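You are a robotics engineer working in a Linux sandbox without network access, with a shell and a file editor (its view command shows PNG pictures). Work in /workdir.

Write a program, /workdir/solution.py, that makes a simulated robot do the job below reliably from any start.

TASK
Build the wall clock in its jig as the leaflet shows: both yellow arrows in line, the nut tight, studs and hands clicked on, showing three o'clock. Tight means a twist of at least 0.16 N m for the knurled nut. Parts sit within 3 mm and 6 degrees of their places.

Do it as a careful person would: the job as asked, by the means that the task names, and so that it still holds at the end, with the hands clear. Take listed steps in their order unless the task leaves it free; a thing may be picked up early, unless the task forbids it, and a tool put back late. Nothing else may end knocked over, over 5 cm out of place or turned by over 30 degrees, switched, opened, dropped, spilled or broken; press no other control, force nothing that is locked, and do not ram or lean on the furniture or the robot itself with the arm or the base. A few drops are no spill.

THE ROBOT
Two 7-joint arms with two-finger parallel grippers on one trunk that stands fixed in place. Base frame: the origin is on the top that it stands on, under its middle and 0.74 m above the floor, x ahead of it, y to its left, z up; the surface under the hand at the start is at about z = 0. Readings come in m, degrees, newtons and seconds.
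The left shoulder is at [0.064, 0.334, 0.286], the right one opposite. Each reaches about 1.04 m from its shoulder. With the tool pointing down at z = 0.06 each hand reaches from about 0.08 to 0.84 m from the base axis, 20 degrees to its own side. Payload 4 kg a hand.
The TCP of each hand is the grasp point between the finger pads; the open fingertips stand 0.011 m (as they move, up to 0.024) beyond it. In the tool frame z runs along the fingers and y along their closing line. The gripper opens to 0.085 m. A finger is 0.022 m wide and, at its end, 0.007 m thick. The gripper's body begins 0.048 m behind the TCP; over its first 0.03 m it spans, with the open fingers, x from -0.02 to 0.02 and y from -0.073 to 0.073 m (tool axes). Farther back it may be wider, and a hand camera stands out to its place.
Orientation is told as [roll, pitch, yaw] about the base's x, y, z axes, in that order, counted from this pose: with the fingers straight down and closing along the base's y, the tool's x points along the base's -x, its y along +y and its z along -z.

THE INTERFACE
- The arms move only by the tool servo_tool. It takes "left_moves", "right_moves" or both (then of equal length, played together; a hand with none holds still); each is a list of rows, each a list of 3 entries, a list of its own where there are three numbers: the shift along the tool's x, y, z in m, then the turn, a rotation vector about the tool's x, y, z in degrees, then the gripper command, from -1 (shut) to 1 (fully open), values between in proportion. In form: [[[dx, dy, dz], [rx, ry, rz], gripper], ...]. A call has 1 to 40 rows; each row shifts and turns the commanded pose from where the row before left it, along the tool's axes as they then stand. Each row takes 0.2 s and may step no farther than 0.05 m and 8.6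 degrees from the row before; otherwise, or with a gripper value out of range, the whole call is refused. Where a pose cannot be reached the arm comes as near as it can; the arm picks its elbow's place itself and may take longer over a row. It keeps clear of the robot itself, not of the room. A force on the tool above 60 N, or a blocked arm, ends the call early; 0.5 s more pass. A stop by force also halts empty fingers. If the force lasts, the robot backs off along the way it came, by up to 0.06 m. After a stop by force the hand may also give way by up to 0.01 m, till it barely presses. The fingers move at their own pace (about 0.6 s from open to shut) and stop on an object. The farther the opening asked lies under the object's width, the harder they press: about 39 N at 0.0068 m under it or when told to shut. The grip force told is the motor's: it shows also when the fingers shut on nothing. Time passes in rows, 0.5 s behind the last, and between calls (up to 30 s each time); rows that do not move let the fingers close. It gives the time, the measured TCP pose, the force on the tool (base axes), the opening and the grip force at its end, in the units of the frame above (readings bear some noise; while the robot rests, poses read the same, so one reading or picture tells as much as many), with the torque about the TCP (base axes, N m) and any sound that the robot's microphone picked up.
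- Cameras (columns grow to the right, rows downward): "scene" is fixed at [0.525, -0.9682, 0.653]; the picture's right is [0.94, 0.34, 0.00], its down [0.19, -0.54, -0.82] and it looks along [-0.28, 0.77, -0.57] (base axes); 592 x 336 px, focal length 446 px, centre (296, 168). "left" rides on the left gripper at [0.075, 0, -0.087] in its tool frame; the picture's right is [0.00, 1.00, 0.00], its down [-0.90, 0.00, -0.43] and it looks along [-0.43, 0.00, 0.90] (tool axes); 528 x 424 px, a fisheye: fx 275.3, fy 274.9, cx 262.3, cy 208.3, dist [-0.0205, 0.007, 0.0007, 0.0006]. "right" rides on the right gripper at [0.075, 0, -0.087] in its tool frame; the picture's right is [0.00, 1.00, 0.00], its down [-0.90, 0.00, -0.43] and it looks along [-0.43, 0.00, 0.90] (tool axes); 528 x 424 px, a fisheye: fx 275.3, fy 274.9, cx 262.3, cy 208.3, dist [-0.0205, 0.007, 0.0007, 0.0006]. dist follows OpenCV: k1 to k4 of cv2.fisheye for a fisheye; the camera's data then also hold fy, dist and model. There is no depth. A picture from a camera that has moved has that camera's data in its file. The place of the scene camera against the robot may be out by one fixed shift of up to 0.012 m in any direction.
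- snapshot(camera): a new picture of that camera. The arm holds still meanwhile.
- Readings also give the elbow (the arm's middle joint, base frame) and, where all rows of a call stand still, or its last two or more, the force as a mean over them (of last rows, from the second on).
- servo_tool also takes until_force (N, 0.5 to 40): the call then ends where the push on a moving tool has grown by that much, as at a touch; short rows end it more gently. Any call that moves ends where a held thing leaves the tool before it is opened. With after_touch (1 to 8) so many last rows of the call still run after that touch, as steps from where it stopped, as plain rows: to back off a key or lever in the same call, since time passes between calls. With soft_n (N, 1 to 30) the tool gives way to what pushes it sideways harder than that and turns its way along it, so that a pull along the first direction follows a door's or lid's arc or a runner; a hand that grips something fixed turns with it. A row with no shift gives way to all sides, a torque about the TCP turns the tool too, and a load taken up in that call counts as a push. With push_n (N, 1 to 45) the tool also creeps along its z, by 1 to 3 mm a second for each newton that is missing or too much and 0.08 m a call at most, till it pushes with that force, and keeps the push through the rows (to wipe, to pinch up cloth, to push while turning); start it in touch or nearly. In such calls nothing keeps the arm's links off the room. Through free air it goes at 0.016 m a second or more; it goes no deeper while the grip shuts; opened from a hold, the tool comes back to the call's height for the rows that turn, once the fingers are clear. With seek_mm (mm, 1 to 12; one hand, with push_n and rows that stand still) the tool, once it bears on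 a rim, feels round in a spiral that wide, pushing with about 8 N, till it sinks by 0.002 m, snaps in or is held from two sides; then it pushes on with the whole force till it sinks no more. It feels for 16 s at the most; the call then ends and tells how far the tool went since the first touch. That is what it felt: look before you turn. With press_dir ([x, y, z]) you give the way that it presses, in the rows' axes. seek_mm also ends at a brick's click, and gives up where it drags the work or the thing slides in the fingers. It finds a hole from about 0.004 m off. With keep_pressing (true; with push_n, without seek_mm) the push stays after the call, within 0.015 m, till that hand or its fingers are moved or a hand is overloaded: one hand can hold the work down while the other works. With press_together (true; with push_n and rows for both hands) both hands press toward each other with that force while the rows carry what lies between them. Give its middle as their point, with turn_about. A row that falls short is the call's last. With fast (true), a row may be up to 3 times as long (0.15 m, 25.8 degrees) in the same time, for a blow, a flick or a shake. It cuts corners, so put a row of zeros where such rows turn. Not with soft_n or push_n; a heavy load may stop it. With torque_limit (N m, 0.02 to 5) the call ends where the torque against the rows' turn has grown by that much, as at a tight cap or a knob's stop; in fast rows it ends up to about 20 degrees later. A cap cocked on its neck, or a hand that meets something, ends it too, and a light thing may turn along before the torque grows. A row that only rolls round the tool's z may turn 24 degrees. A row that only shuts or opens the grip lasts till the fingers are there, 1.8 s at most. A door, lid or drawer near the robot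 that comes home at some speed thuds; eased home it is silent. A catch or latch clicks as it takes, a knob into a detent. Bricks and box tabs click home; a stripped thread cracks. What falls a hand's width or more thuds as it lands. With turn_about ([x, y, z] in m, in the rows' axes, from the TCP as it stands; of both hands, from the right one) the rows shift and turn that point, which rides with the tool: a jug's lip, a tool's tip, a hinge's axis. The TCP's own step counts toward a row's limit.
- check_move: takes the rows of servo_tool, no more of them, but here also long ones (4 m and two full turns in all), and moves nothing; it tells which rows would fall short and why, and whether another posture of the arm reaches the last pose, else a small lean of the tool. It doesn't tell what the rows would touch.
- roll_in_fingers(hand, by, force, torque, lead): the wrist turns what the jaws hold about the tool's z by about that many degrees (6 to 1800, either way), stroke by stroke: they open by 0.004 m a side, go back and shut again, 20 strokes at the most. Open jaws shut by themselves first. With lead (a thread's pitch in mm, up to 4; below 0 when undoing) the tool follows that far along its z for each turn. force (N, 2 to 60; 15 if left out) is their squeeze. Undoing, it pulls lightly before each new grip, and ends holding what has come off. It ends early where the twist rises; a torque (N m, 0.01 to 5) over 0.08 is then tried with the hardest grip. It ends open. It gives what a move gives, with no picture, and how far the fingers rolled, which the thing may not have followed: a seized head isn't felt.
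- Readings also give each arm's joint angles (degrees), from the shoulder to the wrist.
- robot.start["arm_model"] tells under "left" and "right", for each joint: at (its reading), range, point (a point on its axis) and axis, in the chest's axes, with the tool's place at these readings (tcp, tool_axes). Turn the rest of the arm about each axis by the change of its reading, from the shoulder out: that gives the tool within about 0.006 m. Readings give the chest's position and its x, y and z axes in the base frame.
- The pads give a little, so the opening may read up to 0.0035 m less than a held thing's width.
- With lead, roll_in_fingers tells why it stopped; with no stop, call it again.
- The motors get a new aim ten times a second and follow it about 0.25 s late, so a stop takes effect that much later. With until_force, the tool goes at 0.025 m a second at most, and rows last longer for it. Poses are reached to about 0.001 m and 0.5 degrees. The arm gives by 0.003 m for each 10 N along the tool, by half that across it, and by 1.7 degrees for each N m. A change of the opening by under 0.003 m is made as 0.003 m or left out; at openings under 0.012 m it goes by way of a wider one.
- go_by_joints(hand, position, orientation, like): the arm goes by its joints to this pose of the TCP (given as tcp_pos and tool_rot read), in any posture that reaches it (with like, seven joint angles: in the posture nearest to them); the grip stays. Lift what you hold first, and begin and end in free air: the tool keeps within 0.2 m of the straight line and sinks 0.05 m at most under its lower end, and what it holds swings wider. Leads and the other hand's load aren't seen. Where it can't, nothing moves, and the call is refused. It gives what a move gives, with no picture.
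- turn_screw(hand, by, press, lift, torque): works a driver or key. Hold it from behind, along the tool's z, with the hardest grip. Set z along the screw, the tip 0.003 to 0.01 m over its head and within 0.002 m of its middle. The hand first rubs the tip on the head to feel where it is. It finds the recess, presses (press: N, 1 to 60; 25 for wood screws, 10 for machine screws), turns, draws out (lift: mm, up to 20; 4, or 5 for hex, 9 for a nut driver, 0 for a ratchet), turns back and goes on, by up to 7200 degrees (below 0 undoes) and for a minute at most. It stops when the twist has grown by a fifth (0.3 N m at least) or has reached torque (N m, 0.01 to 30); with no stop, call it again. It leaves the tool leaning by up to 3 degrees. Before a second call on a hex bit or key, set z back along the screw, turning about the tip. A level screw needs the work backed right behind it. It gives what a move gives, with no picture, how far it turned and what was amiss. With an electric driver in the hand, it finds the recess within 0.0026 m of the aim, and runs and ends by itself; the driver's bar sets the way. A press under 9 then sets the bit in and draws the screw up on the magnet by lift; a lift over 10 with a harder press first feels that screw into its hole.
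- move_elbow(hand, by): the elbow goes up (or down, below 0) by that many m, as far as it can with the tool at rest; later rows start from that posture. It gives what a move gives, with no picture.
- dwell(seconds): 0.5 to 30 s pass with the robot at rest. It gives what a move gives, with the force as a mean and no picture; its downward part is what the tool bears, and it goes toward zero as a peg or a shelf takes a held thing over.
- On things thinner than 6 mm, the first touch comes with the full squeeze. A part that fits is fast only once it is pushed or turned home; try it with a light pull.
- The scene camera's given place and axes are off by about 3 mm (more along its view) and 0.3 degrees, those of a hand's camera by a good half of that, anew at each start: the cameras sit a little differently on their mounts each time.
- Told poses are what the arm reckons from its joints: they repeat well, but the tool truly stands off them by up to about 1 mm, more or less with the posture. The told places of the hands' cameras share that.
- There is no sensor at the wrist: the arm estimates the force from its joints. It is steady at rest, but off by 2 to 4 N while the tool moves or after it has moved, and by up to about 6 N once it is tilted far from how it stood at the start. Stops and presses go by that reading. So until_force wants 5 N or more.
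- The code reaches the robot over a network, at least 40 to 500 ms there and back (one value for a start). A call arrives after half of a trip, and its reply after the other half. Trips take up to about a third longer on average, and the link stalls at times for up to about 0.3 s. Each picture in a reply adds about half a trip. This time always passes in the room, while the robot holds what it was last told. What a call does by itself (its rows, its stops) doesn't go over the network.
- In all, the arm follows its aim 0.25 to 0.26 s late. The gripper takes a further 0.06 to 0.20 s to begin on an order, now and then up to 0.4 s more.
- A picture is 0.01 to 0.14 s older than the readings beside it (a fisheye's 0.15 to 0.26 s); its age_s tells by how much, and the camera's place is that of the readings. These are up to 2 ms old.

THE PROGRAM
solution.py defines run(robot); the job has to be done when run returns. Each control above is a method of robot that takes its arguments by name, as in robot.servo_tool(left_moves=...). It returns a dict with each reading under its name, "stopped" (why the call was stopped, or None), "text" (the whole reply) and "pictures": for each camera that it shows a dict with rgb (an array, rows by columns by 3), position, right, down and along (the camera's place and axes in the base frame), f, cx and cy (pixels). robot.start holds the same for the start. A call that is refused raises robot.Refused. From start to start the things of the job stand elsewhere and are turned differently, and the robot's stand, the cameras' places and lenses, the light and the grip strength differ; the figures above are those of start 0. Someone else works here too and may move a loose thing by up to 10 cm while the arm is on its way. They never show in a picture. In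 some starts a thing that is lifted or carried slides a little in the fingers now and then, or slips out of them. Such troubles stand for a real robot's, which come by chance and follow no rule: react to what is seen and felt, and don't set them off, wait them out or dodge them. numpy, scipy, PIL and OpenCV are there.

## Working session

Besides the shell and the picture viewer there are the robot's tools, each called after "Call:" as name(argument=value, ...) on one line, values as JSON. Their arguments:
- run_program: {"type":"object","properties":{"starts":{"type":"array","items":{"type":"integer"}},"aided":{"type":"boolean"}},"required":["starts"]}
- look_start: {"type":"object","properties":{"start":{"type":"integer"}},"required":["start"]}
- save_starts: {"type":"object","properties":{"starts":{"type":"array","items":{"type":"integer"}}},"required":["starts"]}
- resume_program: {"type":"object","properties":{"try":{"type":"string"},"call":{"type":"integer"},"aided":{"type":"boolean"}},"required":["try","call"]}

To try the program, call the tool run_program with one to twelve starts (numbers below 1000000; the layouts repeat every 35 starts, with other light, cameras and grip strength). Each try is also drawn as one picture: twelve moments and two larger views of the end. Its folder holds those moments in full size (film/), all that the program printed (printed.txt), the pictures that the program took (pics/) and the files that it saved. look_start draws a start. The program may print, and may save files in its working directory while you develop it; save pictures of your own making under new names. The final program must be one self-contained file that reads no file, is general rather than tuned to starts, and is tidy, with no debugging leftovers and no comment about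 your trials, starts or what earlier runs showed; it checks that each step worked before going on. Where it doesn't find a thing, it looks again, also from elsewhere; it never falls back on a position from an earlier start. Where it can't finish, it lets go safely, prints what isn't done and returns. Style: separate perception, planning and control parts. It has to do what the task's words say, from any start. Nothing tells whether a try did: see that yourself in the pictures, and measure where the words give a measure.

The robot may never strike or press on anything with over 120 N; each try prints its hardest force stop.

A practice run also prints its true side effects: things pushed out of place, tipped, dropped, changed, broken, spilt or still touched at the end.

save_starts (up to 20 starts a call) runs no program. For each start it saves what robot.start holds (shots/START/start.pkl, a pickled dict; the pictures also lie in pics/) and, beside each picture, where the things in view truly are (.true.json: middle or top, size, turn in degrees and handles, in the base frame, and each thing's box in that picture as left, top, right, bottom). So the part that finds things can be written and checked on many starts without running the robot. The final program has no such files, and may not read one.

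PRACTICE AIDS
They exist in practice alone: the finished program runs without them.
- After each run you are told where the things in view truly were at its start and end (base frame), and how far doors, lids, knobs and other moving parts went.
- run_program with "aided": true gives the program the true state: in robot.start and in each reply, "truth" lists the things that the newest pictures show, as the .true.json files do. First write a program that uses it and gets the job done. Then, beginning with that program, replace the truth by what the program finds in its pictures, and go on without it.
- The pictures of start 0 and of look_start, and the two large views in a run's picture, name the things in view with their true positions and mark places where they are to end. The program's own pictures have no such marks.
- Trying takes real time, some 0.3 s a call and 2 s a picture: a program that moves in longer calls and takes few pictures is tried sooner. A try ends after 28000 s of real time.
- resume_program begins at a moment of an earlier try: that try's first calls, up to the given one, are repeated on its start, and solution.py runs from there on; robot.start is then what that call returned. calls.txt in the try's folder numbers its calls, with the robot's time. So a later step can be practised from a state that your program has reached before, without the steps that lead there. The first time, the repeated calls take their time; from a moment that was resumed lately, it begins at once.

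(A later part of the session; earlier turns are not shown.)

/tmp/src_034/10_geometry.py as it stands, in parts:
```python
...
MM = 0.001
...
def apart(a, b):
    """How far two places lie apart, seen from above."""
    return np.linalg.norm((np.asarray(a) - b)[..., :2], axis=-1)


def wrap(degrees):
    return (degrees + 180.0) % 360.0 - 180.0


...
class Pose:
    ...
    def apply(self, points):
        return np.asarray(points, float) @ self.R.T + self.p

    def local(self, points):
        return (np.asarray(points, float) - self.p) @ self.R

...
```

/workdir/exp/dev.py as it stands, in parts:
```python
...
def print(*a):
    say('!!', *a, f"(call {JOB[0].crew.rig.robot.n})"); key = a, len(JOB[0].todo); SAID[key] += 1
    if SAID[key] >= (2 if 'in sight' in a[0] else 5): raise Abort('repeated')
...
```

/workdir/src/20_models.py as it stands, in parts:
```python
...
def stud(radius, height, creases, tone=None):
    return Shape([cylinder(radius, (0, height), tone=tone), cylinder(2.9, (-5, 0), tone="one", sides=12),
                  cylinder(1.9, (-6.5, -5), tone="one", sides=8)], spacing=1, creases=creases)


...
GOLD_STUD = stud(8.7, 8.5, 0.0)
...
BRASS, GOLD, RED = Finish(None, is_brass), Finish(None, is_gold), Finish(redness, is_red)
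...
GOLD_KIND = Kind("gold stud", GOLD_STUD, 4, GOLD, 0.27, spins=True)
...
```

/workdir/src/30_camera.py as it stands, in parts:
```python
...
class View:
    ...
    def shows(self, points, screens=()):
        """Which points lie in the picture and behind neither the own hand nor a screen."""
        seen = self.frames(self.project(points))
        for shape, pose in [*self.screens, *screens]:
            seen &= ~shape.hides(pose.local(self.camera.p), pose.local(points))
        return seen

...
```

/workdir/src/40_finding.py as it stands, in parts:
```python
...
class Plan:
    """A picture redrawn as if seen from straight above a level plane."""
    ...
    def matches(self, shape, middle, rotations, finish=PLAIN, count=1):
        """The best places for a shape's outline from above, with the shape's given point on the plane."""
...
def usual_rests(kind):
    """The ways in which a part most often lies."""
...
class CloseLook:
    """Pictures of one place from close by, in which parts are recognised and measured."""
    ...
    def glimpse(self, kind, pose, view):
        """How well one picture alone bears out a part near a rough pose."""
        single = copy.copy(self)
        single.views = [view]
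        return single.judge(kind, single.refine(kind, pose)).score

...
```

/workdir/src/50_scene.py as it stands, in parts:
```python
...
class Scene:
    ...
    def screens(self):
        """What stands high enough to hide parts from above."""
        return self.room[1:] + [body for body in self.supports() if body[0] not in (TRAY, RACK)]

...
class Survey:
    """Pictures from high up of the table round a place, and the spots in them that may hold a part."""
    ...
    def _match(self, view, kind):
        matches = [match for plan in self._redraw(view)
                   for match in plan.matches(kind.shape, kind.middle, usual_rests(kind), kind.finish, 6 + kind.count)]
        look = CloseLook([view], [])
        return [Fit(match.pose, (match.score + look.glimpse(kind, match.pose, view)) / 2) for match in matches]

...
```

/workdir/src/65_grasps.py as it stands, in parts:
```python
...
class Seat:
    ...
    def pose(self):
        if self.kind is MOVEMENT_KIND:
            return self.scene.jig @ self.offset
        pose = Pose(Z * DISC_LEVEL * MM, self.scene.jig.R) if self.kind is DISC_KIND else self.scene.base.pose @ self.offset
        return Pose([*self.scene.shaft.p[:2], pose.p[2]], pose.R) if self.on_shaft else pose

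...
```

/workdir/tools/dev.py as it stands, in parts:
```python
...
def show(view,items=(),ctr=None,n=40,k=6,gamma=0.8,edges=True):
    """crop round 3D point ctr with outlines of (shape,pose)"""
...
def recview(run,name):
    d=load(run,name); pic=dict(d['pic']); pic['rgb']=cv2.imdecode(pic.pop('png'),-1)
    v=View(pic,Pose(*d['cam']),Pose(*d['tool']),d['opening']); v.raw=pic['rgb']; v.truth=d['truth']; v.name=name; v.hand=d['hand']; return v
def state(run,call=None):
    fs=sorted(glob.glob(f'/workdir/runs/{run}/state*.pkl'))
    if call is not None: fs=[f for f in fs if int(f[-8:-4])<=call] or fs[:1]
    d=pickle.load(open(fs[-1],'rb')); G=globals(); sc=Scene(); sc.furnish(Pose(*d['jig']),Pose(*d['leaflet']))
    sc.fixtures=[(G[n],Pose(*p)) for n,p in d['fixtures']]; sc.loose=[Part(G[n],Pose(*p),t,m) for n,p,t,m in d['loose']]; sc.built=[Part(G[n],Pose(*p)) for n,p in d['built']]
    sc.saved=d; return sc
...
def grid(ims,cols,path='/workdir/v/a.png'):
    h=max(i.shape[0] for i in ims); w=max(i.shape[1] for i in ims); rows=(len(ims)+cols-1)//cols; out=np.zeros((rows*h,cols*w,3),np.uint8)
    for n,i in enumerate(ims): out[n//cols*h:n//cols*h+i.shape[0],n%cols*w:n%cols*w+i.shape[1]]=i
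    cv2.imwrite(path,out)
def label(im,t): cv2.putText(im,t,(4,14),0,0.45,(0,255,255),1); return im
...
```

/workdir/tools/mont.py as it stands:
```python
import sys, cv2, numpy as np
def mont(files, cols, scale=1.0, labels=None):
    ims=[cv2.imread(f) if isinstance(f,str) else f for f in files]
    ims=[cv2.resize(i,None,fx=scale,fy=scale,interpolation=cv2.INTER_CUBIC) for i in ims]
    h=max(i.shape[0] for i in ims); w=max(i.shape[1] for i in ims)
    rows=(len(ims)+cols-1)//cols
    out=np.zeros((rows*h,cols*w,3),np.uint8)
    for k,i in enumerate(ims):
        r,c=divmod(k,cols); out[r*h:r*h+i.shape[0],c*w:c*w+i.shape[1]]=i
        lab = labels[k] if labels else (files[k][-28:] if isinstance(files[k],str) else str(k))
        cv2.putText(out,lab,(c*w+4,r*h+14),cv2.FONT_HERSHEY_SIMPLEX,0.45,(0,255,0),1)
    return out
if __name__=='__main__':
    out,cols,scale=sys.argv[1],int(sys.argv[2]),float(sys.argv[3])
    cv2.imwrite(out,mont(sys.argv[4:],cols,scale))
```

```bash
cd /workdir; grep -n '^[=>!]' runs/048_start326/log.txt | sed -n '/stud at 12 t/,$p' | cut -c1-200 | head -70
```

```text
386:== stud at 12 t=766 call 308
387:> move gold stud@[141.1 -36.9   6.5] tilt 0 yaw -23.7 tr 0.70 -> stud at 12 right cost 0.7 slant 0 spare 6.0 w 17.6
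392:> confirm v0312 True gold stud@[141.3 -36.9   6.5] tilt 0 yaw -10.2 tr 0.70 cpu 0.1
400:> load v0319 gold stud score 0.44 shift [-0.7 -0.2  0.1] turn [-0.1  0.8  0.1]
401:> refit v0319 True disc@[-0.2 -0.5 52. ] tilt 0 yaw -0.4 tr 1.00 cpu 0.1
413:!! Setback: the right arm fell short. (call 327)
415:== stud at 12 t=826 call 328
422:> stock ['v0331', 'v0334'] at [75.5 -2.  66.4]: ['gold 1.00'] gold stud@[72.8 -3.6 72. ] tilt 45 yaw 23.8 tr 0.60 cpu 4.3
423:> move gold stud@[72.8 -3.6 72. ] tilt 45 yaw 23.8 tr 0.60 -> stud at 12 left cost 3.8 slant 14 spare 6.0 w 17.6
430:> confirm v0340 True gold stud@[75.  -2.1 72. ] tilt 45 yaw 23.8 tr 0.60 cpu 0.1
438:> load v0347 gold stud score 0.26 shift [ 1.3 -0.1  0. ] turn [ 0.  -3.2  0.4]
439:> refit v0347 True disc@[-0.8 -0.7 52. ] tilt 0 yaw -0.4 tr 1.00 cpu 0.1
453:> refit v0357 True disc@[-0.4 -0.3 52. ] tilt 0 yaw -0.6 tr 1.00 cpu 0.1
454:> onseat ['v0357'] gold stud score 0.08 off [ 0.1 -0.6 20.4] yaw 0.4 cpu 0.2
461:> onseat ['v0360', 'v0363'] gold stud score 0.08 off [-0.4 -0.1 12.9] yaw 1.2 cpu 0.5
462:> onseat ['v0360'] gold stud score 0.00 off [-0.1 -0.2  0.1] yaw 0.1 cpu 0.3
463:> onseat ['v0363'] gold stud score 0.27 off [-0.3 -0.3 12.7] yaw 0.9 cpu 0.3
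464:> finish gold stud@[73.2 -1.3 78.7] tilt 0 yaw -157.7 tr 1.00
469:> refit v0367 True disc@[-0.3 -0.6 52. ] tilt 0 yaw 0.4 tr 1.00 cpu 0.1
477:> drive home False swing 0.0 cpu 0.2
482:> refit v0377 True disc@[-0.2 -0.4 52. ] tilt 0 yaw 0.1 tr 1.00 cpu 0.1
488:> drive home False swing 0.0 cpu 0.2
493:> refit v0386 True disc@[-0.3 -0.5 52. ] tilt 0 yaw -0.5 tr 1.00 cpu 0.1
498:!! Setback: the stud at 12 isn't felt down on its seat. (call 389)
500:== stud at 12 t=954 call 390
507:> stock ['v0393', 'v0396'] at [73.2 -1.3 79.7]: ['gold 1.00'] gold stud@[77.4 -0.  74.7] tilt 90 yaw 179.3 tr 0.37 cpu 3.0
508:> move gold stud@[ 170.4 -263.5    6.6] tilt 0 yaw -70.0 tr 0.65 -> stud at 12 left cost 1.2 slant 0 spare 6.0 w 17.6
513:> confirm v0400 True gold stud@[ 170.4 -263.3    6.6] tilt 0 yaw -27.8 tr 0.65 cpu 0.1
521:> load v0407 gold stud score 0.43 shift [0.1 0.  0.1] turn [-0.   3.1  0. ]
522:> refit v0407 True disc@[-0.1 -0.1 52. ] tilt 0 yaw -0.4 tr 1.00 cpu 0.1
524:!! Setback: the left arm fell short. (call 408)
533:== stud at 12 t=998 call 416
540:> stock ['v0419', 'v0422'] at [110.8 109.8   3.1]: ['gold 1.00'] gold stud@[161.8 134.7   6.4] tilt 0 yaw 43.0 tr 0.58; white stud@[144.9  66.1   5.9] tilt 90 yaw -56.7 tr 0.56; gold stud@[112.9 1
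541:> move gold stud@[   8.8 -346.6    6.7] tilt 0 yaw -58.6 tr 0.58 -> stud at 12 left cost 1.4 slant 0 spare 6.0 w 17.6
546:> confirm v0426 True gold stud@[   9.  -346.5    6.7] tilt 0 yaw -42.3 tr 0.58 cpu 0.1
554:> load v0433 gold stud score 0.45 shift [0.3 0.1 0.1] turn [ 0.   5.2 -0.2]
555:> refit v0433 True disc@[ 0.2 -0.2 52. ] tilt 0 yaw -0.3 tr 1.00 cpu 0.1
557:!! Setback: the left arm fell short. (call 434)
560:!! Setback: the left arm fell short. (call 436)
568:== stud at 12 t=1044 call 443
575:> stock ['v0446', 'v0449'] at [149.9 -50.1   2.7]: ['gold 1.00'] white stud@[118.7 -71.9   5.9] tilt 90 yaw -162.0 tr 0.57; gold stud@[149.8 -51.6   6.1] tilt 45 yaw -84.4 tr 0.52 cpu 2.6
576:> move gold stud@[161.8 134.7   6.4] tilt 0 yaw 43.0 tr 0.58 -> stud at 12 left cost 1.9 slant 0 spare 6.0 w 17.6
581:> confirm v0453 True gold stud@[161.4 134.7   6.4] tilt 0 yaw 3.0 tr 0.58 cpu 0.1
589:> load v0460 gold stud score 0.49 shift [-0.3 -0.1 -0. ] turn [-0.   2.   0.1]
590:> refit v0460 True disc@[-0.2 -0.4 52. ] tilt 0 yaw -0.1 tr 1.00 cpu 0.1
592:!! Setback: the left arm fell short. (call 461)
600:== stud at 12 t=1103 call 468
607:> stock ['v0471', 'v0474'] at [151.  149.7   2.4]: ['gold 1.00'] gold stud@[112.9 109.6   6. ] tilt 45 yaw -10.1 tr 0.68; gold stud@[150.9 149.5   6. ] tilt 45 yaw -48.2 tr 0.54 cpu 1.2
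608:> move gold stud@[149.8 -51.6   6.1] tilt 45 yaw -84.4 tr 0.52 -> stud at 12 right cost 6.7 slant 10 spare 3.5 w 17.6
622:> confirm v0485 True gold stud@[150.7 -51.5   6.1] tilt 45 yaw -89.3 tr 0.52 cpu 0.1
637:> load v0497 gold stud score 0.46 shift [0.2 0.1 0.1] turn [-0.   2.7  0.2]
638:> refit v0497 True disc@[-0.1 -0.5 52. ] tilt 0 yaw -0.7 tr 1.00 cpu 0.1
640:!! Setback: the right arm fell short. (call 498)
643:!! Setback: the right arm fell short. (call 500)
650:== stud at 12 t=1180 call 506
657:> stock ['v0509', 'v0512'] at [-69.8 150.    3.2]: ['gold 1.00'] gold stud@[-69.2 151.1   6.4] tilt 0 yaw -9.9 tr 0.79 cpu 1.2
658:> move gold stud@[-69.2 151.1   6.4] tilt 0 yaw -9.9 tr 0.79 -> stud at 12 right cost 3.3 slant 12 spare 6.0 w 17.6
663:> confirm v0516 True gold stud@[-69.3 150.6   6.4] tilt 0 yaw 35.2 tr 0.79 cpu 0.1
671:> load v0523 gold stud score 0.51 shift [-0.6  0.3 -0. ] turn [ 0.   4.1 -0.5]
672:> refit v0523 True disc@[-0.1 -0.2 52. ] tilt 0 yaw -0.6 tr 1.00 cpu 0.2
674:!! Setback: the right arm fell short. (call 524)
683:== stud at 12 t=1230 call 532
690:> stock ['v0535', 'v0538'] at [-70.4 149.3   2.7]: ['gold 1.00'] gold stud@[-69.1 149.3   6.4] tilt 0 yaw 24.6 tr 0.67 cpu 1.3
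691:> move gold stud@[-69.1 149.3   6.4] tilt 0 yaw 24.6 tr 0.67 -> stud at 12 right cost 2.6 slant 12 spare 6.0 w 17.6
696:> confirm v0542 True gold stud@[-69.5 149.4   6.4] tilt 0 yaw 44.4 tr 0.67 cpu 0.1
705:> load v0550 gold stud score 0.50 shift [-0.3  0.  -0. ] turn [-0.   3.9 -0.3]
706:> refit v0550 True disc@[-0.1 -0.2 52. ] tilt 0 yaw -0.8 tr 1.00 cpu 0.1
708:!! Setback: the right arm fell short. (call 551)
709:!! ABORT repeated
710:!! END 1257.6 cpu 155.571113096 MB 177
```

```bash
cd /workdir; sed -n '401,414p;439,452p;522,524p' runs/048_start326/log.txt | cut -c1-330; grep -h -B3 'fell short' runs/048_start31[67]/log.txt runs/048_start324/log.txt | cut -c1-300
```

```text
> refit v0319 True disc@[-0.2 -0.5 52. ] tilt 0 yaw -0.4 tr 1.00 cpu 0.1
  #320 servo_tool {} t=782.7 r n=3 p=[313.9 180.5 100.8] r=[-0.1, -0.6, -170.7] F=[0.9, -0.2, 0.0] w=0.0181 g=33.9 q=[ 63  46   0  75   0  58 -54] 
  #321 servo_tool {'until_force': 18.0} t=785.5 r n=14 p=[314.8 180.6  94. ] r=[-0.2, -0.5, -170.8] F=[0.9, -0.9, 1.2] w=0.0176 g=33.4 q=[ 63  47   0  76   0  57 -54] stopped in row 11 (right hand): the force on the tool changed by as much as was asked; the commanded pose now lies on the row's line, as far along as the tool got
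     TEXT stopped in row 11 (right hand): the force on the tool changed by as much as was asked; the commanded pose now lies on the row's line, as far along as the tool got
  #322 servo_tool {} t=786.4 r n=1 p=[314.7 179.8  97.2] r=[0.0, -0.6, -170.8] F=[1.2, 1.1, 0.1] w=0.0176 g=33.7 q=[ 63  47   0  76   0  58 -54] 
  #323 servo_tool {'push_n': 18.0, 'seek_mm': 4, 'press_dir': [0.010471784116245792, 1.0842021724855044e-19, 0.9999451693655119]} t=803.6 r n=2 p=[309.9 177.   93.5] r=[0.1, -0.3, -171.1] F=[1.0, -2.8, 10.0] w=0.0172 g=33.9 q=[ 63  46   0  77   0  57 -54] 
     TEXT the right tool went since the first touch: [-0.0052, -0.0037, -0.0027]
  #324 servo_tool {} t=804.4 r n=1 p=[309.6 178.5  93.4] r=[-0.2, -0.6, -171.2] F=[3.6, -0.2, 3.9] w=0.0172 g=33.7 q=[ 63  46   0  77   0  57 -54] 
  #325 servo_tool {'push_n': 18.0, 'seek_mm': 4, 'press_dir': [0.010471784116245794, 0.003490460020591859, 0.9999390773573495]} t=821.2 r n=2 p=[315.9 177.6  91.9] r=[-1.6, -2.0, -171.1] F=[-6.8, 6.7, 6.5] w=0.0172 g=33.9 q=[ 61  47  -2  77  -2  56 -52] 
     TEXT the right tool went since the first touch: [0.0063, -0.0007, -0.002]
  #326 servo_tool {} t=822.6 r n=1 p=[315.6 177.7  91.9] r=[-1.6, -2.0, -171.1] F=[-2.7, 0.0, 1.6] w=0.0292 g=0.0 q=[ 61  47  -2  77  -2  56 -52] 
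  #327 servo_tool {} t=823.9 r n=3 p=[321.2 171.6 131.6] r=[-0.5, -1.9, -171.7] F=[-1.0, 0.7, 1.3] w=0.0292 g=0.0 q=[ 61  44  -1  74  -1  63 -53] 
!! Setback: the right arm fell short. (call 327)
  #328 servo_tool {'until_force': 15.0} t=825.7 r n=4 p=[320.8 171.6 162.5] r=[-0.5, -1.9, -171.7] F=[-1.8, 0.2, -0.2] w=0.0292 g=0.3 q=[ 61  42  -1  72  -1  67 -53] 
> refit v0347 True disc@[-0.8 -0.7 52. ] tilt 0 yaw -0.4 tr 1.00 cpu 0.1
  #348 servo_tool {} t=866.5 l n=3 p=[307.2 175.3 102.5] r=[-0.1, 17.3, -140.8] F=[0.3, -0.7, 0.6] w=0.0181 g=33.6 q=[  67   20   22  135   23   26 -107] 
  #349 servo_tool {'until_force': 18.0} t=868.3 l n=14 p=[307.  174.7 100.2] r=[-0.1, 17.2, -140.8] F=[-0.2, -0.8, 0.3] w=0.0181 g=34.0 q=[  67   21   22  136   23   26 -107] stopped in row 6 (left hand): the force on the tool changed by as much as was asked; the commanded pose now lies on the row's line, as far along as the too
     TEXT stopped in row 6 (left hand): the force on the tool changed by as much as was asked; the commanded pose now lies on the row's line, as far along as the tool got
  #350 servo_tool {} t=869.1 l n=1 p=[306.3 174.1 103.6] r=[0.0, 17.2, -140.8] F=[0.3, -0.5, -0.3] w=0.0181 g=33.3 q=[  68   20   21  135   23   27 -107] 
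  #351 servo_tool {'push_n': 18.0, 'seek_mm': 4, 'press_dir': [-0.29570805004404666, 0.0, 0.9552783621223437]} t=886.5 l n=2 p=[306.7 172.4  97.3] r=[-0.4, 17.3, -140.4] F=[-0.3, 0.8, 2.9] w=0.0176 g=33.9 q=[  68   22   22  135   22   26 -107] 
     TEXT the left tool went since the first touch: [-0.0002, -0.002, -0.0029]
  #352 servo_tool {} t=887.3 l n=1 p=[306.7 172.3  98.6] r=[-0.4, 17.2, -140.4] F=[-0.7, 1.2, -1.8] w=0.0176 g=33.3 q=[  68   21   22  135   22   26 -107] 
  #353 servo_tool {'push_n': 18.0, 'seek_mm': 4, 'press_dir': [-0.2957080500440467, 0.006669046902986447, 0.955255082662507]} t=904.5 l n=2 p=[304.4 174.   95.1] r=[-0.1, 17.3, -141.0] F=[0.7, -0.9, 6.2] w=0.0172 g=33.9 q=[  69   22   23  136   22   24 -107] 
     TEXT the left tool went since the first touch: [-0.0024, 0.0021, -0.0022]
  #354 servo_tool {} t=906.0 l n=1 p=[304.5 174.   95.2] r=[-0.2, 17.3, -141.0] F=[0.4, -0.4, -0.7] w=0.0292 g=0.1 q=[  68   22   23  136   22   25 -107] 
  #355 servo_tool {} t=907.2 l n=3 p=[299.  170.4 137.2] r=[-0.1, 17.2, -140.5] F=[1.1, 0.2, -1.5] w=0.0292 g=0.0 q=[  70   14   22  133   21   35 -106] 
  #356 dwell {'seconds': 0.5} t=908.3 
  #357 snapshot {'camera': 'left'} t=None 
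> refit v0407 True disc@[-0.1 -0.1 52. ] tilt 0 yaw -0.4 tr 1.00 cpu 0.1
  #408 servo_tool {} t=983.3 l n=3 p=[315.4 176.7 106.7] r=[-0.1, -3.1, 129.4] F=[0.8, -0.4, 17.1] w=0.0172 g=34.0 q=[ 25  21  -9 127   7  36  12] 
!! Setback: the left arm fell short. (call 408)
     TEXT the left tool went since the first touch: [-0.005, 0.0007, -0.0004]
  #416 servo_tool {} t=1048.4 l n=1 p=[ 389.3 -112.5   91. ] r=[0.1, 0.6, 144.9] F=[0.3, 0.3, -0.7] w=0.0235 g=0.1 q=[ 49  45  -7  82   6  53 -23] 
  #417 servo_tool {} t=1049.8 l n=3 p=[ 389.9 -110.9  130.3] r=[0.2, 0.7, 144.9] F=[1.5, 0.5, -1.7] w=0.0235 g=0.2 q=[ 49  42  -7  80   6  58 -22] 
!! Setback: the left arm fell short. (call 417)
--
     TEXT the left tool went since the first touch: [0.0015, -0.0022, -0.0006]
  #607 servo_tool {} t=1550.5 l n=1 p=[ 303.4 -171.    92.7] r=[-0.8, 5.5, -105.9] F=[-2.0, 0.8, 1.1] w=0.0241 g=0.0 q=[  70   48    9   73   -4   63 -136] 
  #608 servo_tool {} t=1551.8 l n=3 p=[ 298.7 -168.2  132.6] r=[-1.9, 6.6, -106.0] F=[-0.1, -0.1, -0.5] w=0.0241 g=0.0 q=[  70   46    9   70   -4   70 -136] 
!! Setback: the left arm fell short. (call 608)
--
     TEXT the right tool went since the first touch: [-0.0004, -0.0004, 0.0001]
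  #611 servo_tool {} t=1479.6 r n=1 p=[174.5 139.7  90. ] r=[-1.0, -0.7, 116.0] F=[-2.6, -0.7, -0.1] w=0.0237 g=0.0 q=[  64   39  -19   97   17   46 -155] 
  #612 servo_tool {} t=1481.0 r n=3 p=[169.8 136.9 129.7] r=[-0.1, -0.9, 116.4] F=[-2.2, 0.5, 1.0] w=0.0237 g=0.0 q=[  63   35  -21   95   15   51 -153] 
!! Setback: the right arm fell short. (call 612)
```

```bash
cd /workdir; cat > /tmp/t3.py <<'E'
exec(open('/workdir/tools/dev.py').read())
# where did earlier runs find golds on these layouts
import re,os
for lay in (0,10):
    for d in sorted(glob.glob('runs/*_start*')):
        n=int(d.split('start')[1])
        if n%35==lay and os.path.exists(d+'/log.txt'):
            s=set(re.findall(r'gold stud@\[(.*?)\]',open(d+'/log.txt').read()))
            pts=[]
            for x in s:
                p=np.array(x.split(),float)
                if all(np.linalg.norm(p-q)>15 for q in pts): pts.append(p)
            if pts: print(lay,d,[np.round(p).tolist() for p in pts])
E
python3 /tmp/t3.py; ls shots/0 shots/0/pics
```

```text
0 runs/023_start0 [[-245.0, -234.0, 7.0], [-233.0, -64.0, 7.0], [184.0, -332.0, 9.0], [-243.0, -152.0, 7.0]]
0 runs/025_start0 [[-244.0, -234.0, 7.0], [-233.0, -64.0, 7.0], [186.0, -328.0, 7.0], [-243.0, -153.0, 7.0]]
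0 runs/026_start0 [[-243.0, -153.0, 7.0], [186.0, -328.0, 7.0], [-245.0, -234.0, 7.0], [-233.0, -64.0, 7.0]]
0 runs/032_start105 [[-242.0, -153.0, 7.0], [-234.0, -64.0, 7.0], [187.0, -328.0, 6.0], [-244.0, -234.0, 6.0]]
0 runs/048_start315 [[-233.0, -64.0, 7.0], [186.0, -328.0, 7.0], [-244.0, -233.0, 7.0]]
10 runs/026_start10 [[-138.0, -17.0, 6.0], [-246.0, -116.0, 7.0], [172.0, -100.0, 7.0], [-111.0, -64.0, 7.0]]
10 runs/032_start115 [[-137.0, -20.0, 6.0], [174.0, -100.0, 7.0], [-247.0, -118.0, 7.0], [-110.0, -65.0, 7.0]]
10 runs/048_start325 [[-137.0, -17.0, 6.0], [173.0, -100.0, 7.0], [-110.0, -64.0, 6.0]]
shots/0:
pics
start.pkl

shots/0/pics:
000_left.json
000_left.png
000_left.true.json
000_right.json
000_right.png
000_right.true.json
000_scene.json
000_scene.png
000_scene.true.json
```

```bash
cd /workdir; cat > /tmp/t4.py <<'E'
import re,glob,collections,numpy as np
ok=[]
for f in sorted(glob.glob('runs/04[78]_start*/log.txt')):
    L=open(f).read().split('\n')
    for i,l in enumerate(L):
        m=re.match(r'> load (\S+) (gold|white) stud score ([\d.]+) shift \[(.*?)\] turn \[(.*?)\]',l)
        if not m: continue
        calls=[]; j=i+1
        while j<len(L) and not L[j].startswith(('==','!!','> load','> onseat','> finish')) : 
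            if L[j].startswith('  #'): calls.append(L[j])
            elif 'TEXT' in L[j] and calls: calls[-1]+=L[j]
            j+=1
        if len(calls)<2 or 'until_force' not in calls[1]: continue
        P=lambda c:np.array(re.search(r'p=\[(.*?)\]',c)[1].split(),float); W=lambda c:float(re.search(r'w=([\d.]+)',c)[1])*1000
        snap=lambda c:'snap' in c or 'click' in c
        row=re.search(r'in row (\d+)',calls[1]); d=P(calls[1])-P(calls[0])
        if snap(calls[1]): ok.append((m[2],int(row[1]) if row else 99,d[2],np.hypot(*d[:2]),W(calls[1])-W(calls[0]),float(m[3])))
        else:
            seeks=[c for c in calls if 'seek_mm' in c]
            print(f[5:8],f[14:17],m[1],m[2],m[3],'shift',m[4],'row',row and row[1],'d',np.round(d,1),'dw %.1f'%(W(calls[1])-W(calls[0])),re.search(r' ([lr]) n=',calls[0])[1],re.search(r'r=\[(.*?)\]',calls[0])[1],'|',[(re.search(r'touch: (\[.*?\])',c)[1] if 'touch: [' in c else '',snap(c)) for c in seeks])
for k in ('gold','white'):
    a=np.array([o[1:] for o in ok if o[0]==k],float); print(k,len(a)); print(np.round(np.percentile(a,[2,25,50,75,98],axis=0),1).T)
E
python3 /tmp/t4.py
```

```text
047 207 v0458 gold 0.18 shift -1.6  0.1 -0.1 row 8 d [ 1.   0.7 -6.7] dw 0.0 r 0.1, 0.5, -137.5 | [('[0.0004, 0.0003, -0.0006]', False), ('[-0.0005, -0.0004, -0.0003]', False)]
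047 208 v1005 white 0.30 shift -1.   0.   2.3 row 7 d [-0.1 -0.2 -3.9] dw 0.0 r -0.1, 2.0, -170.6 | [('[-0.003, 0.0001, -0.0071]', True)]
047 216 v0854 white 0.17 shift 0.  0.1 0.  row 10 d [ 0.3  0.1 -5.8] dw 0.0 l 0.2, -0.1, -96.3 | [('[-0.0008, 0.0024, -0.0061]', True)]
047 218 v0568 gold 0.47 shift -0.2  0.   0.  row 11 d [ 1.9  3.4 -9.3] dw -0.7 r 0.0, -1.5, 57.3 | [('[-0.0001, 0.0023, -0.0002]', False), ('[0.002, 0.0003, -0.0005]', False)]
047 218 v0607 gold 0.38 shift -0.2 -0.   0.  row 8 d [ 0.9 -0.5 -6.1] dw 0.0 r -0.1, 9.4, 52.9 | [('[-0.0012, 0.0007, -0.0005]', False), ('[-0.0017, -0.002, -0.003]', False)]
047 230 v0385 gold 0.51 shift 1.5 0.  0.1 row 5 d [-0.2 -0.1 -0.4] dw 0.0 r 0.0, -2.2, 76.0 | [('[-0.0002, 0.0, -0.0055]', True)]
047 235 v0355 gold 0.50 shift -0.2  0.   0.  row 6 d [-0.7 -0.6 -2.5] dw -0.5 r 0.0, 0.4, 126.1 | [('[-0.0025, 0.0, -0.0035]', True)]
048 316 v0409 white 0.12 shift -0.5  0.1 -0.  row 13 d [  3.   -2.  -10.3] dw 0.0 l 0.0, -0.3, 144.0 | [('[-0.0052, -0.0008, -0.0004]', False), ('[-0.005, 0.0007, -0.0004]', False)]
048 317 v0600 white 0.27 shift 0.  0.  0.1 row 11 d [-0.6 -1.9 -7.9] dw -0.6 l 0.0, 2.7, -110.4 | [('[-0.0037, -0.0017, -0.0029]', False), ('[0.0015, -0.0022, -0.0006]', False)]
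048 324 v0604 white 0.14 shift 0.5 0.1 0.  row 12 d [ -0.5  -0.3 -10.8] dw 0.0 r -0.1, 0.2, 114.2 | [('[0.001, -0.0015, 0.0003]', False), ('[-0.0004, -0.0004, 0.0001]', False)]
048 326 v0319 gold 0.44 shift -0.7 -0.2  0.1 row 11 d [ 0.9  0.1 -6.8] dw -0.5 r -0.1, -0.6, -170.7 | [('[-0.0052, -0.0037, -0.0027]', False), ('[0.0063, -0.0007, -0.002]', False)]
048 326 v0347 gold 0.26 shift  1.3 -0.1  0.  row 6 d [-0.2 -0.6 -2.3] dw 0.0 l -0.1, 17.3, -140.8 | [('[-0.0002, -0.002, -0.0029]', False), ('[-0.0024, 0.0021, -0.0022]', False)]
gold 84
[[  8.   10.   11.   11.   13. ]
 [-11.7 -10.2  -9.8  -9.4  -8.5]
 [  0.1   0.3   0.5   0.7   1.2]
 [ -0.6   0.    0.    0.    0. ]
 [  0.3   0.4   0.5   0.5   0.6]]
white 141
[[ 10.   11.   11.   12.   13.2]
 [-12.4 -10.6 -10.3  -9.9  -9.2]
 [  0.1   0.3   0.5   0.7   1.3]
 [ -0.5   0.    0.    0.    0. ]
 [  0.2   0.2   0.3   0.4   0.5]]
```

```bash
cd /workdir; cat > /tmp/t5.py <<'E'
exec(open('/workdir/tools/dev.py').read())
ims=[]
for r,loc in (('048_start315',[-243,-152.5,8]),('048_start325',[-246,-117,8])):
    sc=state(r,450); c=sc.jig.apply(np.array(loc)*MM); n=0
    for f in sorted(glob.glob(f'runs/{r}/v0*.pkl')):
        name=f[-9:-4]
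        if int(name[1:])>640: break
        v=recview(r,name)
        if not v.shows(c[None],sc.screens())[0] or np.linalg.norm(v.camera.p-c)>0.55: continue
        look=CloseLook([v],[]); out=[]
        for fin in (GOLD,BRASS):
            GOLD_KIND.finish=fin
            pl=Plan(v,c*[1,1,0]+Z*0.012,0.05,sc.screens()); ms=pl.matches(GOLD_STUD,GOLD_KIND.middle,usual_rests(GOLD_KIND),fin,1)
            out.append('%.2f/%.2f'%(ms[0].score,look.glimpse(GOLD_KIND,ms[0].pose,v)) if ms and apart(ms[0].pose.p,c)<0.015 else '-')
        print(r[-3:],name,'d %.2f'%np.linalg.norm(v.camera.p-c),out)
        if n<8: ims.append(label(show(v,ctr=c,n=25,k=4),r[-3:]+name)); n+=1
grid(ims,8)
E
OMP_NUM_THREADS=1 python3 /tmp/t5.py
```

```text
315 v0008 d 0.34 ['-', '-']
315 v0025 d 0.39 ['0.42/0.00', '0.35/0.00']
315 v0028 d 0.39 ['0.45/0.10', '0.39/0.07']
315 v0040 d 0.45 ['0.32/0.01', '0.27/0.01']
315 v0043 d 0.36 ['0.20/0.00', '0.20/0.00']
315 v0046 d 0.25 ['0.24/0.02', '0.24/0.02']
315 v0055 d 0.21 ['0.40/0.00', '0.38/0.00']
315 v0061 d 0.22 ['0.56/0.77', '0.55/0.77']
315 v0076 d 0.48 ['0.45/0.05', '0.37/0.01']
315 v0079 d 0.34 ['0.56/0.66', '0.54/0.55']
315 v0082 d 0.26 ['0.35/0.30', '0.33/0.21']
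315 v0085 d 0.26 ['0.30/0.18', '0.25/0.07']
315 v0088 d 0.53 ['0.31/0.25', '0.26/0.18']
315 v0098 d 0.49 ['0.42/0.61', '0.40/0.25']
315 v0101 d 0.23 ['0.23/0.10', '0.23/0.10']
315 v0104 d 0.22 ['0.42/0.00', '0.42/0.00']
315 v0128 d 0.23 ['0.21/0.00', '0.21/0.00']
315 v0143 d 0.25 ['0.33/0.00', '0.33/0.00']
315 v0183 d 0.31 ['0.44/0.00', '0.36/0.00']
315 v0189 d 0.36 ['0.46/0.00', '0.40/0.00']
315 v0192 d 0.28 ['0.45/0.00', '0.43/0.00']
315 v0198 d 0.37 ['0.48/0.00', '0.42/0.00']
315 v0231 d 0.20 ['0.39/0.04', '0.37/0.03']
315 v0284 d 0.30 ['0.48/0.00', '0.44/0.00']
315 v0290 d 0.35 ['0.29/0.51', '0.29/0.51']
315 v0296 d 0.37 ['0.47/0.00', '0.42/0.00']
315 v0323 d 0.36 ['-', '-']
315 v0329 d 0.25 ['0.48/0.02', '0.47/0.02']
315 v0336 d 0.35 ['0.25/0.06', '0.25/0.05']
315 v0342 d 0.36 ['0.44/0.00', '0.36/0.00']
315 v0346 d 0.35 ['0.29/0.18', '0.28/0.15']
315 v0353 d 0.25 ['0.24/0.03', '0.24/0.03']
315 v0412 d 0.16 ['0.33/0.40', '0.28/0.32']
315 v0419 d 0.34 ['0.45/0.00', '0.43/0.00']
315 v0429 d 0.22 ['0.38/0.55', '0.38/0.54']
315 v0436 d 0.30 ['0.47/0.00', '0.43/0.07']
315 v0446 d 0.49 ['0.39/0.01', '0.34/0.00']
315 v0449 d 0.40 ['0.27/0.10', '0.26/0.06']
315 v0458 d 0.36 ['0.45/0.00', '0.39/0.00']
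315 v0461 d 0.35 ['0.50/0.36', '0.48/0.66']
315 v0464 d 0.50 ['0.41/0.05', '0.34/0.02']
315 v0477 d 0.43 ['0.38/0.51', '0.38/0.48']
315 v0489 d 0.43 ['0.58/0.39', '0.57/0.27']
315 v0493 d 0.49 ['0.40/0.24', '0.34/0.18']
315 v0497 d 0.48 ['0.48/0.36', '0.46/0.24']
315 v0513 d 0.30 ['0.46/0.00', '0.41/0.00']
315 v0516 d 0.25 ['0.30/0.01', '0.30/0.01']
315 v0519 d 0.37 ['0.47/0.01', '0.39/0.00']
315 v0525 d 0.28 ['0.46/0.00', '0.43/0.00']
315 v0528 d 0.21 ['0.40/0.20', '0.40/0.15']
315 v0557 d 0.27 ['0.26/0.00', '0.23/0.00']
315 v0560 d 0.36 ['0.29/0.00', '0.29/0.00']
315 v0575 d 0.39 ['0.47/0.56', '0.45/0.54']
315 v0593 d 0.47 ['0.42/0.55', '0.40/0.53']
315 v0597 d 0.35 ['0.35/0.37', '0.31/0.26']
315 v0617 d 0.38 ['0.55/0.42', '0.53/0.34']
325 v0008 d 0.32 ['0.17/0.00', '0.17/0.00']
325 v0019 d 0.37 ['0.47/0.00', '0.44/0.00']
325 v0028 d 0.33 ['0.15/0.00', '0.11/0.00']
325 v0049 d 0.26 ['0.47/0.00', '0.46/0.00']
325 v0055 d 0.39 ['0.44/0.00', '0.41/0.00']
325 v0058 d 0.31 ['0.33/0.23', '0.32/0.17']
325 v0061 d 0.27 ['0.47/0.00', '0.46/0.00']
325 v0064 d 0.20 ['0.22/0.11', '0.20/0.05']
325 v0070 d 0.24 ['0.27/0.10', '0.27/0.10']
325 v0082 d 0.35 ['0.18/0.03', '0.16/0.03']
325 v0088 d 0.44 ['0.31/0.36', '0.30/0.34']
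325 v0102 d 0.53 ['0.31/0.44', '0.31/0.42']
325 v0105 d 0.39 ['0.56/0.66', '0.56/0.64']
325 v0110 d 0.26 ['0.39/0.34', '0.38/0.31']
325 v0113 d 0.26 ['0.17/0.04', '0.12/0.00']
325 v0119 d 0.25 ['0.25/0.07', '0.23/0.04']
325 v0122 d 0.33 ['0.43/0.00', '0.42/0.00']
325 v0134 d 0.25 ['0.44/0.02', '0.44/0.02']
325 v0155 d 0.40 ['-', '-']
325 v0246 d 0.25 ['0.26/0.00', '0.26/0.00']
325 v0253 d 0.33 ['0.38/0.01', '0.36/0.01']
325 v0261 d 0.33 ['0.41/0.00', '0.40/0.00']
325 v0289 d 0.23 ['0.43/0.00', '0.42/0.00']
325 v0301 d 0.27 ['0.41/0.00', '0.41/0.00']
325 v0307 d 0.44 ['0.17/0.00', '-']
325 v0310 d 0.37 ['0.46/0.00', '0.42/0.00']
325 v0328 d 0.33 ['0.47/0.00', '0.45/0.00']
325 v0337 d 0.34 ['0.47/0.00', '0.44/0.00']
325 v0351 d 0.37 ['0.41/0.00', '0.39/0.00']
325 v0367 d 0.35 ['0.37/0.00', '0.36/0.00']
325 v0372 d 0.34 ['0.22/0.00', '0.22/0.00']
325 v0398 d 0.33 ['0.24/0.33', '0.24/0.33']
325 v0407 d 0.24 ['0.46/0.00', '0.45/0.00']
325 v0478 d 0.34 ['0.19/0.00', '0.14/0.00']
325 v0500 d 0.40 ['0.55/0.69', '0.55/0.68']
325 v0528 d 0.29 ['0.35/0.02', '0.35/0.02']
325 v0531 d 0.21 ['0.43/0.00', '0.43/0.00']
325 v0540 d 0.37 ['0.47/0.00', '0.45/0.00']
325 v0543 d 0.29 ['0.43/0.01', '0.43/0.01']
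325 v0546 d 0.35 ['0.46/0.00', '0.44/0.00']
325 v0574 d 0.51 ['0.31/0.26', '0.31/0.25']
325 v0577 d 0.39 ['0.41/0.14', '0.40/0.14']
325 v0587 d 0.36 ['0.53/0.74', '0.53/0.73']
325 v0593 d 0.39 ['0.50/0.13', '0.48/0.58']
325 v0599 d 0.46 ['0.39/0.49', '0.38/0.47']
325 v0610 d 0.47 ['0.52/0.32', '0.52/0.29']
325 v0615 d 0.35 ['0.45/0.00', '0.41/0.00']
325 v0618 d 0.27 ['0.36/0.12', '0.36/0.11']
325 v0621 d 0.43 ['0.32/0.03', '0.31/0.02']
325 v0624 d 0.51 ['0.29/0.27', '0.29/0.26']
325 v0635 d 0.37 ['0.42/0.09', '0.41/0.09']
325 v0638 d 0.48 ['0.41/0.01', '0.39/0.01']
```

View /workdir/v/a.png

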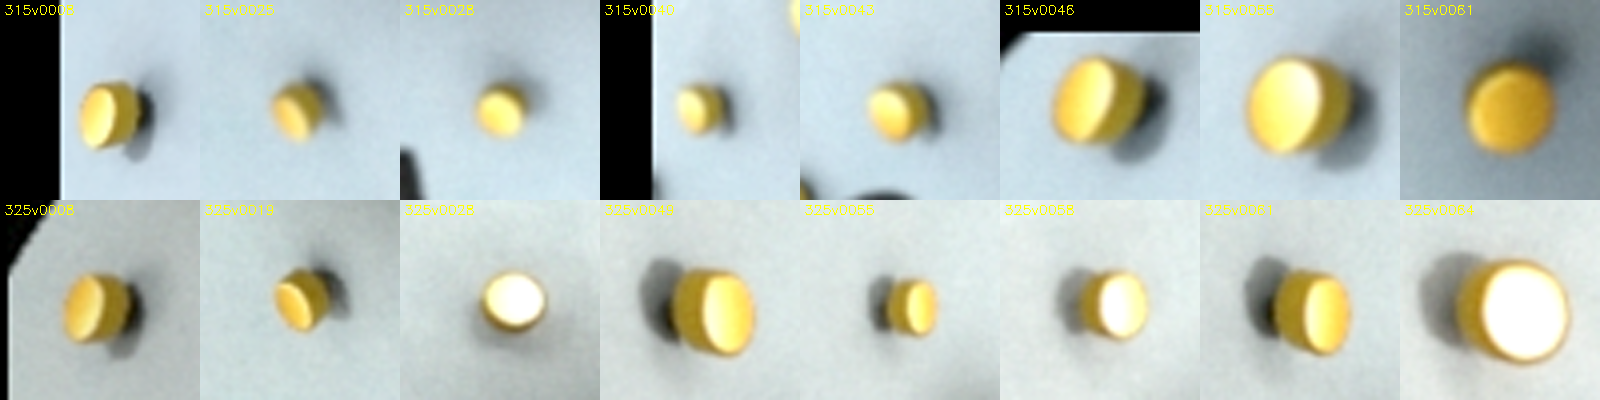

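```bash
cd /workdir; for n in 315 325; do echo "--- $n"; grep '^> stock.*\[.gold' runs/048_start$n/log.txt | cut -c9-150 | head -22; done; cat > /tmp/t6.py <<'E'
exec(open('/workdir/tools/dev.py').read())
for r,loc,names in (('048_start315',[-243,-152.5,8],['v0061','v0079','v0098','v0575','v0593','v0617']),('048_start325',[-246,-117,8],['v0105','v0500','v0587','v0599'])):
    sc=state(r,450); c=sc.jig.apply(np.array(loc)*MM)
    print([ (np.round(sc.jig.local(p.p)*1000),round(wrap(p.yaw-sc.jig.yaw))) for s,p in sc.fixtures], [(p.kind.name,np.round(sc.jig.local(p.middle)*1000)) for p in sc.loose if apart(p.middle,c)<0.06])
    for n in names:
        v=recview(r,n); sv=Survey(sc,sc.jig.p,0.56); ms=sv._match(v,GOLD_KIND)
        print(r[-3:],n,[(np.round(sc.jig.local(m.pose.p)*1000)[:2].tolist(),round(m.score,2)) for m in sorted(ms,key=lambda m:-m.score)[:4]])
E
OMP_NUM_THREADS=1 python3 /tmp/t6.py
```

```text
--- 315
['v0058', 'v0061'] at [-233.6  -63.7   12.1]: ['gold 0.60'] gold stud@[-233.3  -63.8    6.6] tilt 0 yaw -73.6 tr 0.72 cpu 1.4
['v0067', 'v0070'] at [ 186.2 -328.3   12.4]: ['gold 0.70'] gold stud@[ 186.  -328.4    6.9] tilt 0 yaw -40.6 tr 0.75 cpu 1.5
['v0082', 'v0085'] at [-242.2 -152.2   12.2]: ['gold 0.61'] white stud@[-243.4 -151.3    6.7] tilt 0 yaw 91.7 tr 0.50 cpu 4.1
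['v0101', 'v0104'] at [-243.1 -232.8   12.3]: ['gold 0.49'] gold stud@[-244.4 -233.3    6.8] tilt 0 yaw -61.7 tr 0.40 cpu 2.4
['v0449', 'v0452'] at [108.    1.6  72. ]: ['gold 0.34'] white stud@[167.   9.   6.] tilt 90 yaw 170.4 tr 0.53 cpu 2.1
['v0455', 'v0458'] at [47.1 -0.8 72. ]: ['gold 0.26']  cpu 2.6
['v0507', 'v0510'] at [112.8 -12.2  72. ]: ['gold 0.25'] white stud@[167.   9.   6.] tilt 90 yaw 170.4 tr 0.53 cpu 2.4
['v0513', 'v0516'] at [-109.6 -135.5   12.2]: ['gold 0.24'] hour hand@[ -56.1 -157.9   18.2] tilt 0 yaw -95.8 tr 0.82 cpu 1.0
['v0519', 'v0522'] at [45.9  0.1 72. ]: ['gold 0.21']  cpu 1.9
['v0525', 'v0528'] at [-111.5 -243.7   12.3]: ['gold 0.19']  cpu 0.7
['v0531', 'v0534'] at [-21.6 -69.7  12.1]: ['gold 0.18']  cpu 0.6
['v0539', 'v0542'] at [-2.8 86.6 12. ]: ['gold 0.17'] white stud@[-27.3 140.6   5.9] tilt 90 yaw 117.6 tr 0.57 cpu 0.7
['v0621', 'v0624'] at [119.6 -13.7  72. ]: ['gold 0.24'] white stud@[167.   9.   6.] tilt 90 yaw 170.4 tr 0.53 cpu 3.1
['v0627', 'v0630'] at [ 1.3 39.4 72. ]: ['gold 0.21']  cpu 0.6
['v0633', 'v0636'] at [-115.6  -12.2   72. ]: ['gold 0.20'] white stud@[-138.1   14.6    6. ] tilt 90 yaw 47.0 tr 0.58 cpu 3.0
['v0648', 'v0651'] at [101.8   5.3  72. ]: ['gold 0.28'] white stud@[167.   9.   6.] tilt 90 yaw 170.4 tr 0.53 cpu 2.7
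['v0687', 'v0690'] at [102.8 -27.5  72. ]: ['gold 0.24']  cpu 2.4
['v0693', 'v0696'] at [46.7 -0.8 72. ]: ['gold 0.18']  cpu 2.2
['v0699', 'v0702'] at [   7.2 -118.8   72.1]: ['gold 0.18']  cpu 1.8
['v0705', 'v0708'] at [ -4.5 -85.6  12.2]: ['gold 0.17']  cpu 0.6
['v0780', 'v0783'] at [118.4 -12.6  72. ]: ['gold 0.19'] white stud@[167.   9.   6.] tilt 90 yaw 170.4 tr 0.53 cpu 4.6
['v0786', 'v0789'] at [-117.6 -239.    12.3]: ['gold 0.18']  cpu 0.7
--- 325
['v0067', 'v0070'] at [-111.6  -63.9   12. ]: ['gold 0.68'] gold stud@[-137.2  -17.4    6.5] tilt 0 yaw 101.4 tr 0.72; gold stud@[-110.5  -64.
['v0073', 'v0076'] at [172.9 -99.5  12.1]: ['gold 0.53'] gold stud@[ 172.6 -100.3    6.6] tilt 0 yaw -26.8 tr 0.71; white stud@[160.5 -58.1   
['v0110', 'v0113'] at [-244. -114.   12.]: ['gold 0.63'] white stud@[-246.7 -115.8    6.5] tilt 0 yaw -112.6 tr 0.41 cpu 3.4
['v0119', 'v0122'] at [-100.7 -242.4   12.1]: ['gold 0.32'] hour hand@[ -56.8 -167.8   18. ] tilt 0 yaw -96.5 tr 0.74; knurled nut@[ -48.7 -26
['v0125', 'v0128'] at [  52.  -151.5   12.1]: ['gold 0.23'] minute hand@[  -3.6 -148.3    9.8] tilt 14 yaw -92.8 tr 0.72 cpu 2.0
['v0131', 'v0134'] at [  -6.6 -130.    12.1]: ['gold 0.21'] minute hand@[  -3.4 -147.9    9.9] tilt 15 yaw -92.8 tr 0.75 cpu 9.1
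['v0460', 'v0463'] at [106.2  -2.3  72. ]: ['gold 0.29'] white stud@[120.7 -47.5   6. ] tilt 90 yaw 17.5 tr 0.55 cpu 3.3
['v0466', 'v0469'] at [ 4.6 40.4 72. ]: ['gold 0.23']  cpu 1.5
['v0472', 'v0475'] at [47.1 -0.  72. ]: ['gold 0.22']  cpu 0.7
['v0516', 'v0519'] at [93.8 25.2 72. ]: ['gold 0.25']  cpu 1.4
['v0522', 'v0525'] at [116.3  -7.9  72. ]: ['gold 0.25'] white stud@[160.6 -58.    6.1] tilt 90 yaw -16.1 tr 0.54; white stud@[119.3 -47.1   6
['v0528', 'v0531'] at [-103.3 -194.7   12. ]: ['gold 0.21'] hour hand@[ -57.7 -166.6   18.1] tilt 1 yaw -96.3 tr 0.80 cpu 5.7
['v0534', 'v0537'] at [ 123.9 -251.6   12.1]: ['gold 0.19']  cpu 0.6
['v0540', 'v0543'] at [-18.5 -89.1  72. ]: ['gold 0.19']  cpu 0.6
['v0546', 'v0549'] at [50.   4.8 72. ]: ['gold 0.19']  cpu 0.6
['v0615', 'v0618'] at [-112.    17.3   72. ]: ['gold 0.23']  cpu 1.8
['v0621', 'v0624'] at [120.4  -9.7  72. ]: ['gold 0.18'] white stud@[160.6 -58.    6.1] tilt 90 yaw -16.1 tr 0.54; white stud@[120.3 -47.5   6
['v0628', 'v0631'] at [-59.4 -34.9  12. ]: ['gold 0.17']  cpu 1.9
['v0647', 'v0650'] at [92.2  5.1 72. ]: ['gold 0.24'] white stud@[120.3 -47.5   6. ] tilt 90 yaw 16.5 tr 0.51 cpu 1.9
['v0653', 'v0656'] at [-116.9 -131.9   12. ]: ['gold 0.22']  cpu 6.1
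['v0659', 'v0662'] at [   2.7 -108.6   72. ]: ['gold 0.18'] minute hand@[  -3.4 -147.9    9.9] tilt 15 yaw -92.8 tr 0.75 cpu 1.5
['v0710', 'v0713'] at [ -97.4 -194.5   12.1]: ['gold 0.24'] hour hand@[ -57.7 -166.8   18.1] tilt 1 yaw -96.3 tr 0.78 cpu 4.1
[(array([0., 0., 0.]), 0), (array([  78., -187.,    0.]), 0), (array([ -60., -197.,    0.]), 0), (array([ 60., 215.,  -0.]), -45)] [('white stud', array([-243., -151.,    8.]))]
315 v0061 [([-243.0, -153.0], 0.67), ([-233.0, -64.0], 0.66), ([-244.0, -235.0], 0.45), ([-102.0, 21.0], 0.09)]
315 v0079 [([-242.0, -152.0], 0.61), ([-233.0, -63.0], 0.61), ([-243.0, -233.0], 0.49), ([-222.0, -76.0], 0.07)]
315 v0098 [([-231.0, -65.0], 0.46), ([-240.0, -155.0], 0.4), ([-244.0, -234.0], 0.35), ([-205.0, 161.0], 0.18)]
315 v0575 [([-74.0, 0.0], 0.68), ([1.0, 1.0], 0.4), ([-4.0, -2.0], 0.34), ([-244.0, -154.0], 0.33)]
315 v0593 [([-242.0, -155.0], 0.31), ([-63.0, -48.0], 0.11), ([-58.0, -79.0], 0.1), ([-121.0, -124.0], 0.09)]
315 v0617 [([-240.0, -153.0], 0.48), ([-74.0, 0.0], 0.3), ([38.0, -1.0], 0.15), ([-5.0, -1.0], 0.14)]
[(array([0., 0., 0.]), 0), (array([  76., -186.,    0.]), 0), (array([ -61., -196.,    0.]), 0), (array([ 60., 214.,   0.]), -45)] [('white stud', array([-247., -116.,    8.]))]
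325 v0105 [([-244.0, -114.0], 0.63), ([-107.0, -62.0], 0.56), ([-134.0, -14.0], 0.52), ([-158.0, 57.0], 0.21)]
325 v0500 [([-242.0, -114.0], 0.59), ([4.0, -72.0], 0.36), ([-68.0, 3.0], 0.25), ([42.0, -0.0], 0.19)]
325 v0587 [([-244.0, -114.0], 0.63), ([-71.0, 3.0], 0.28), ([-100.0, -193.0], 0.16), ([-81.0, -131.0], 0.16)]
325 v0599 [([-244.0, -120.0], 0.45), ([-112.0, 17.0], 0.23), ([3.0, -76.0], 0.21), ([-74.0, -1.0], 0.16)]
```

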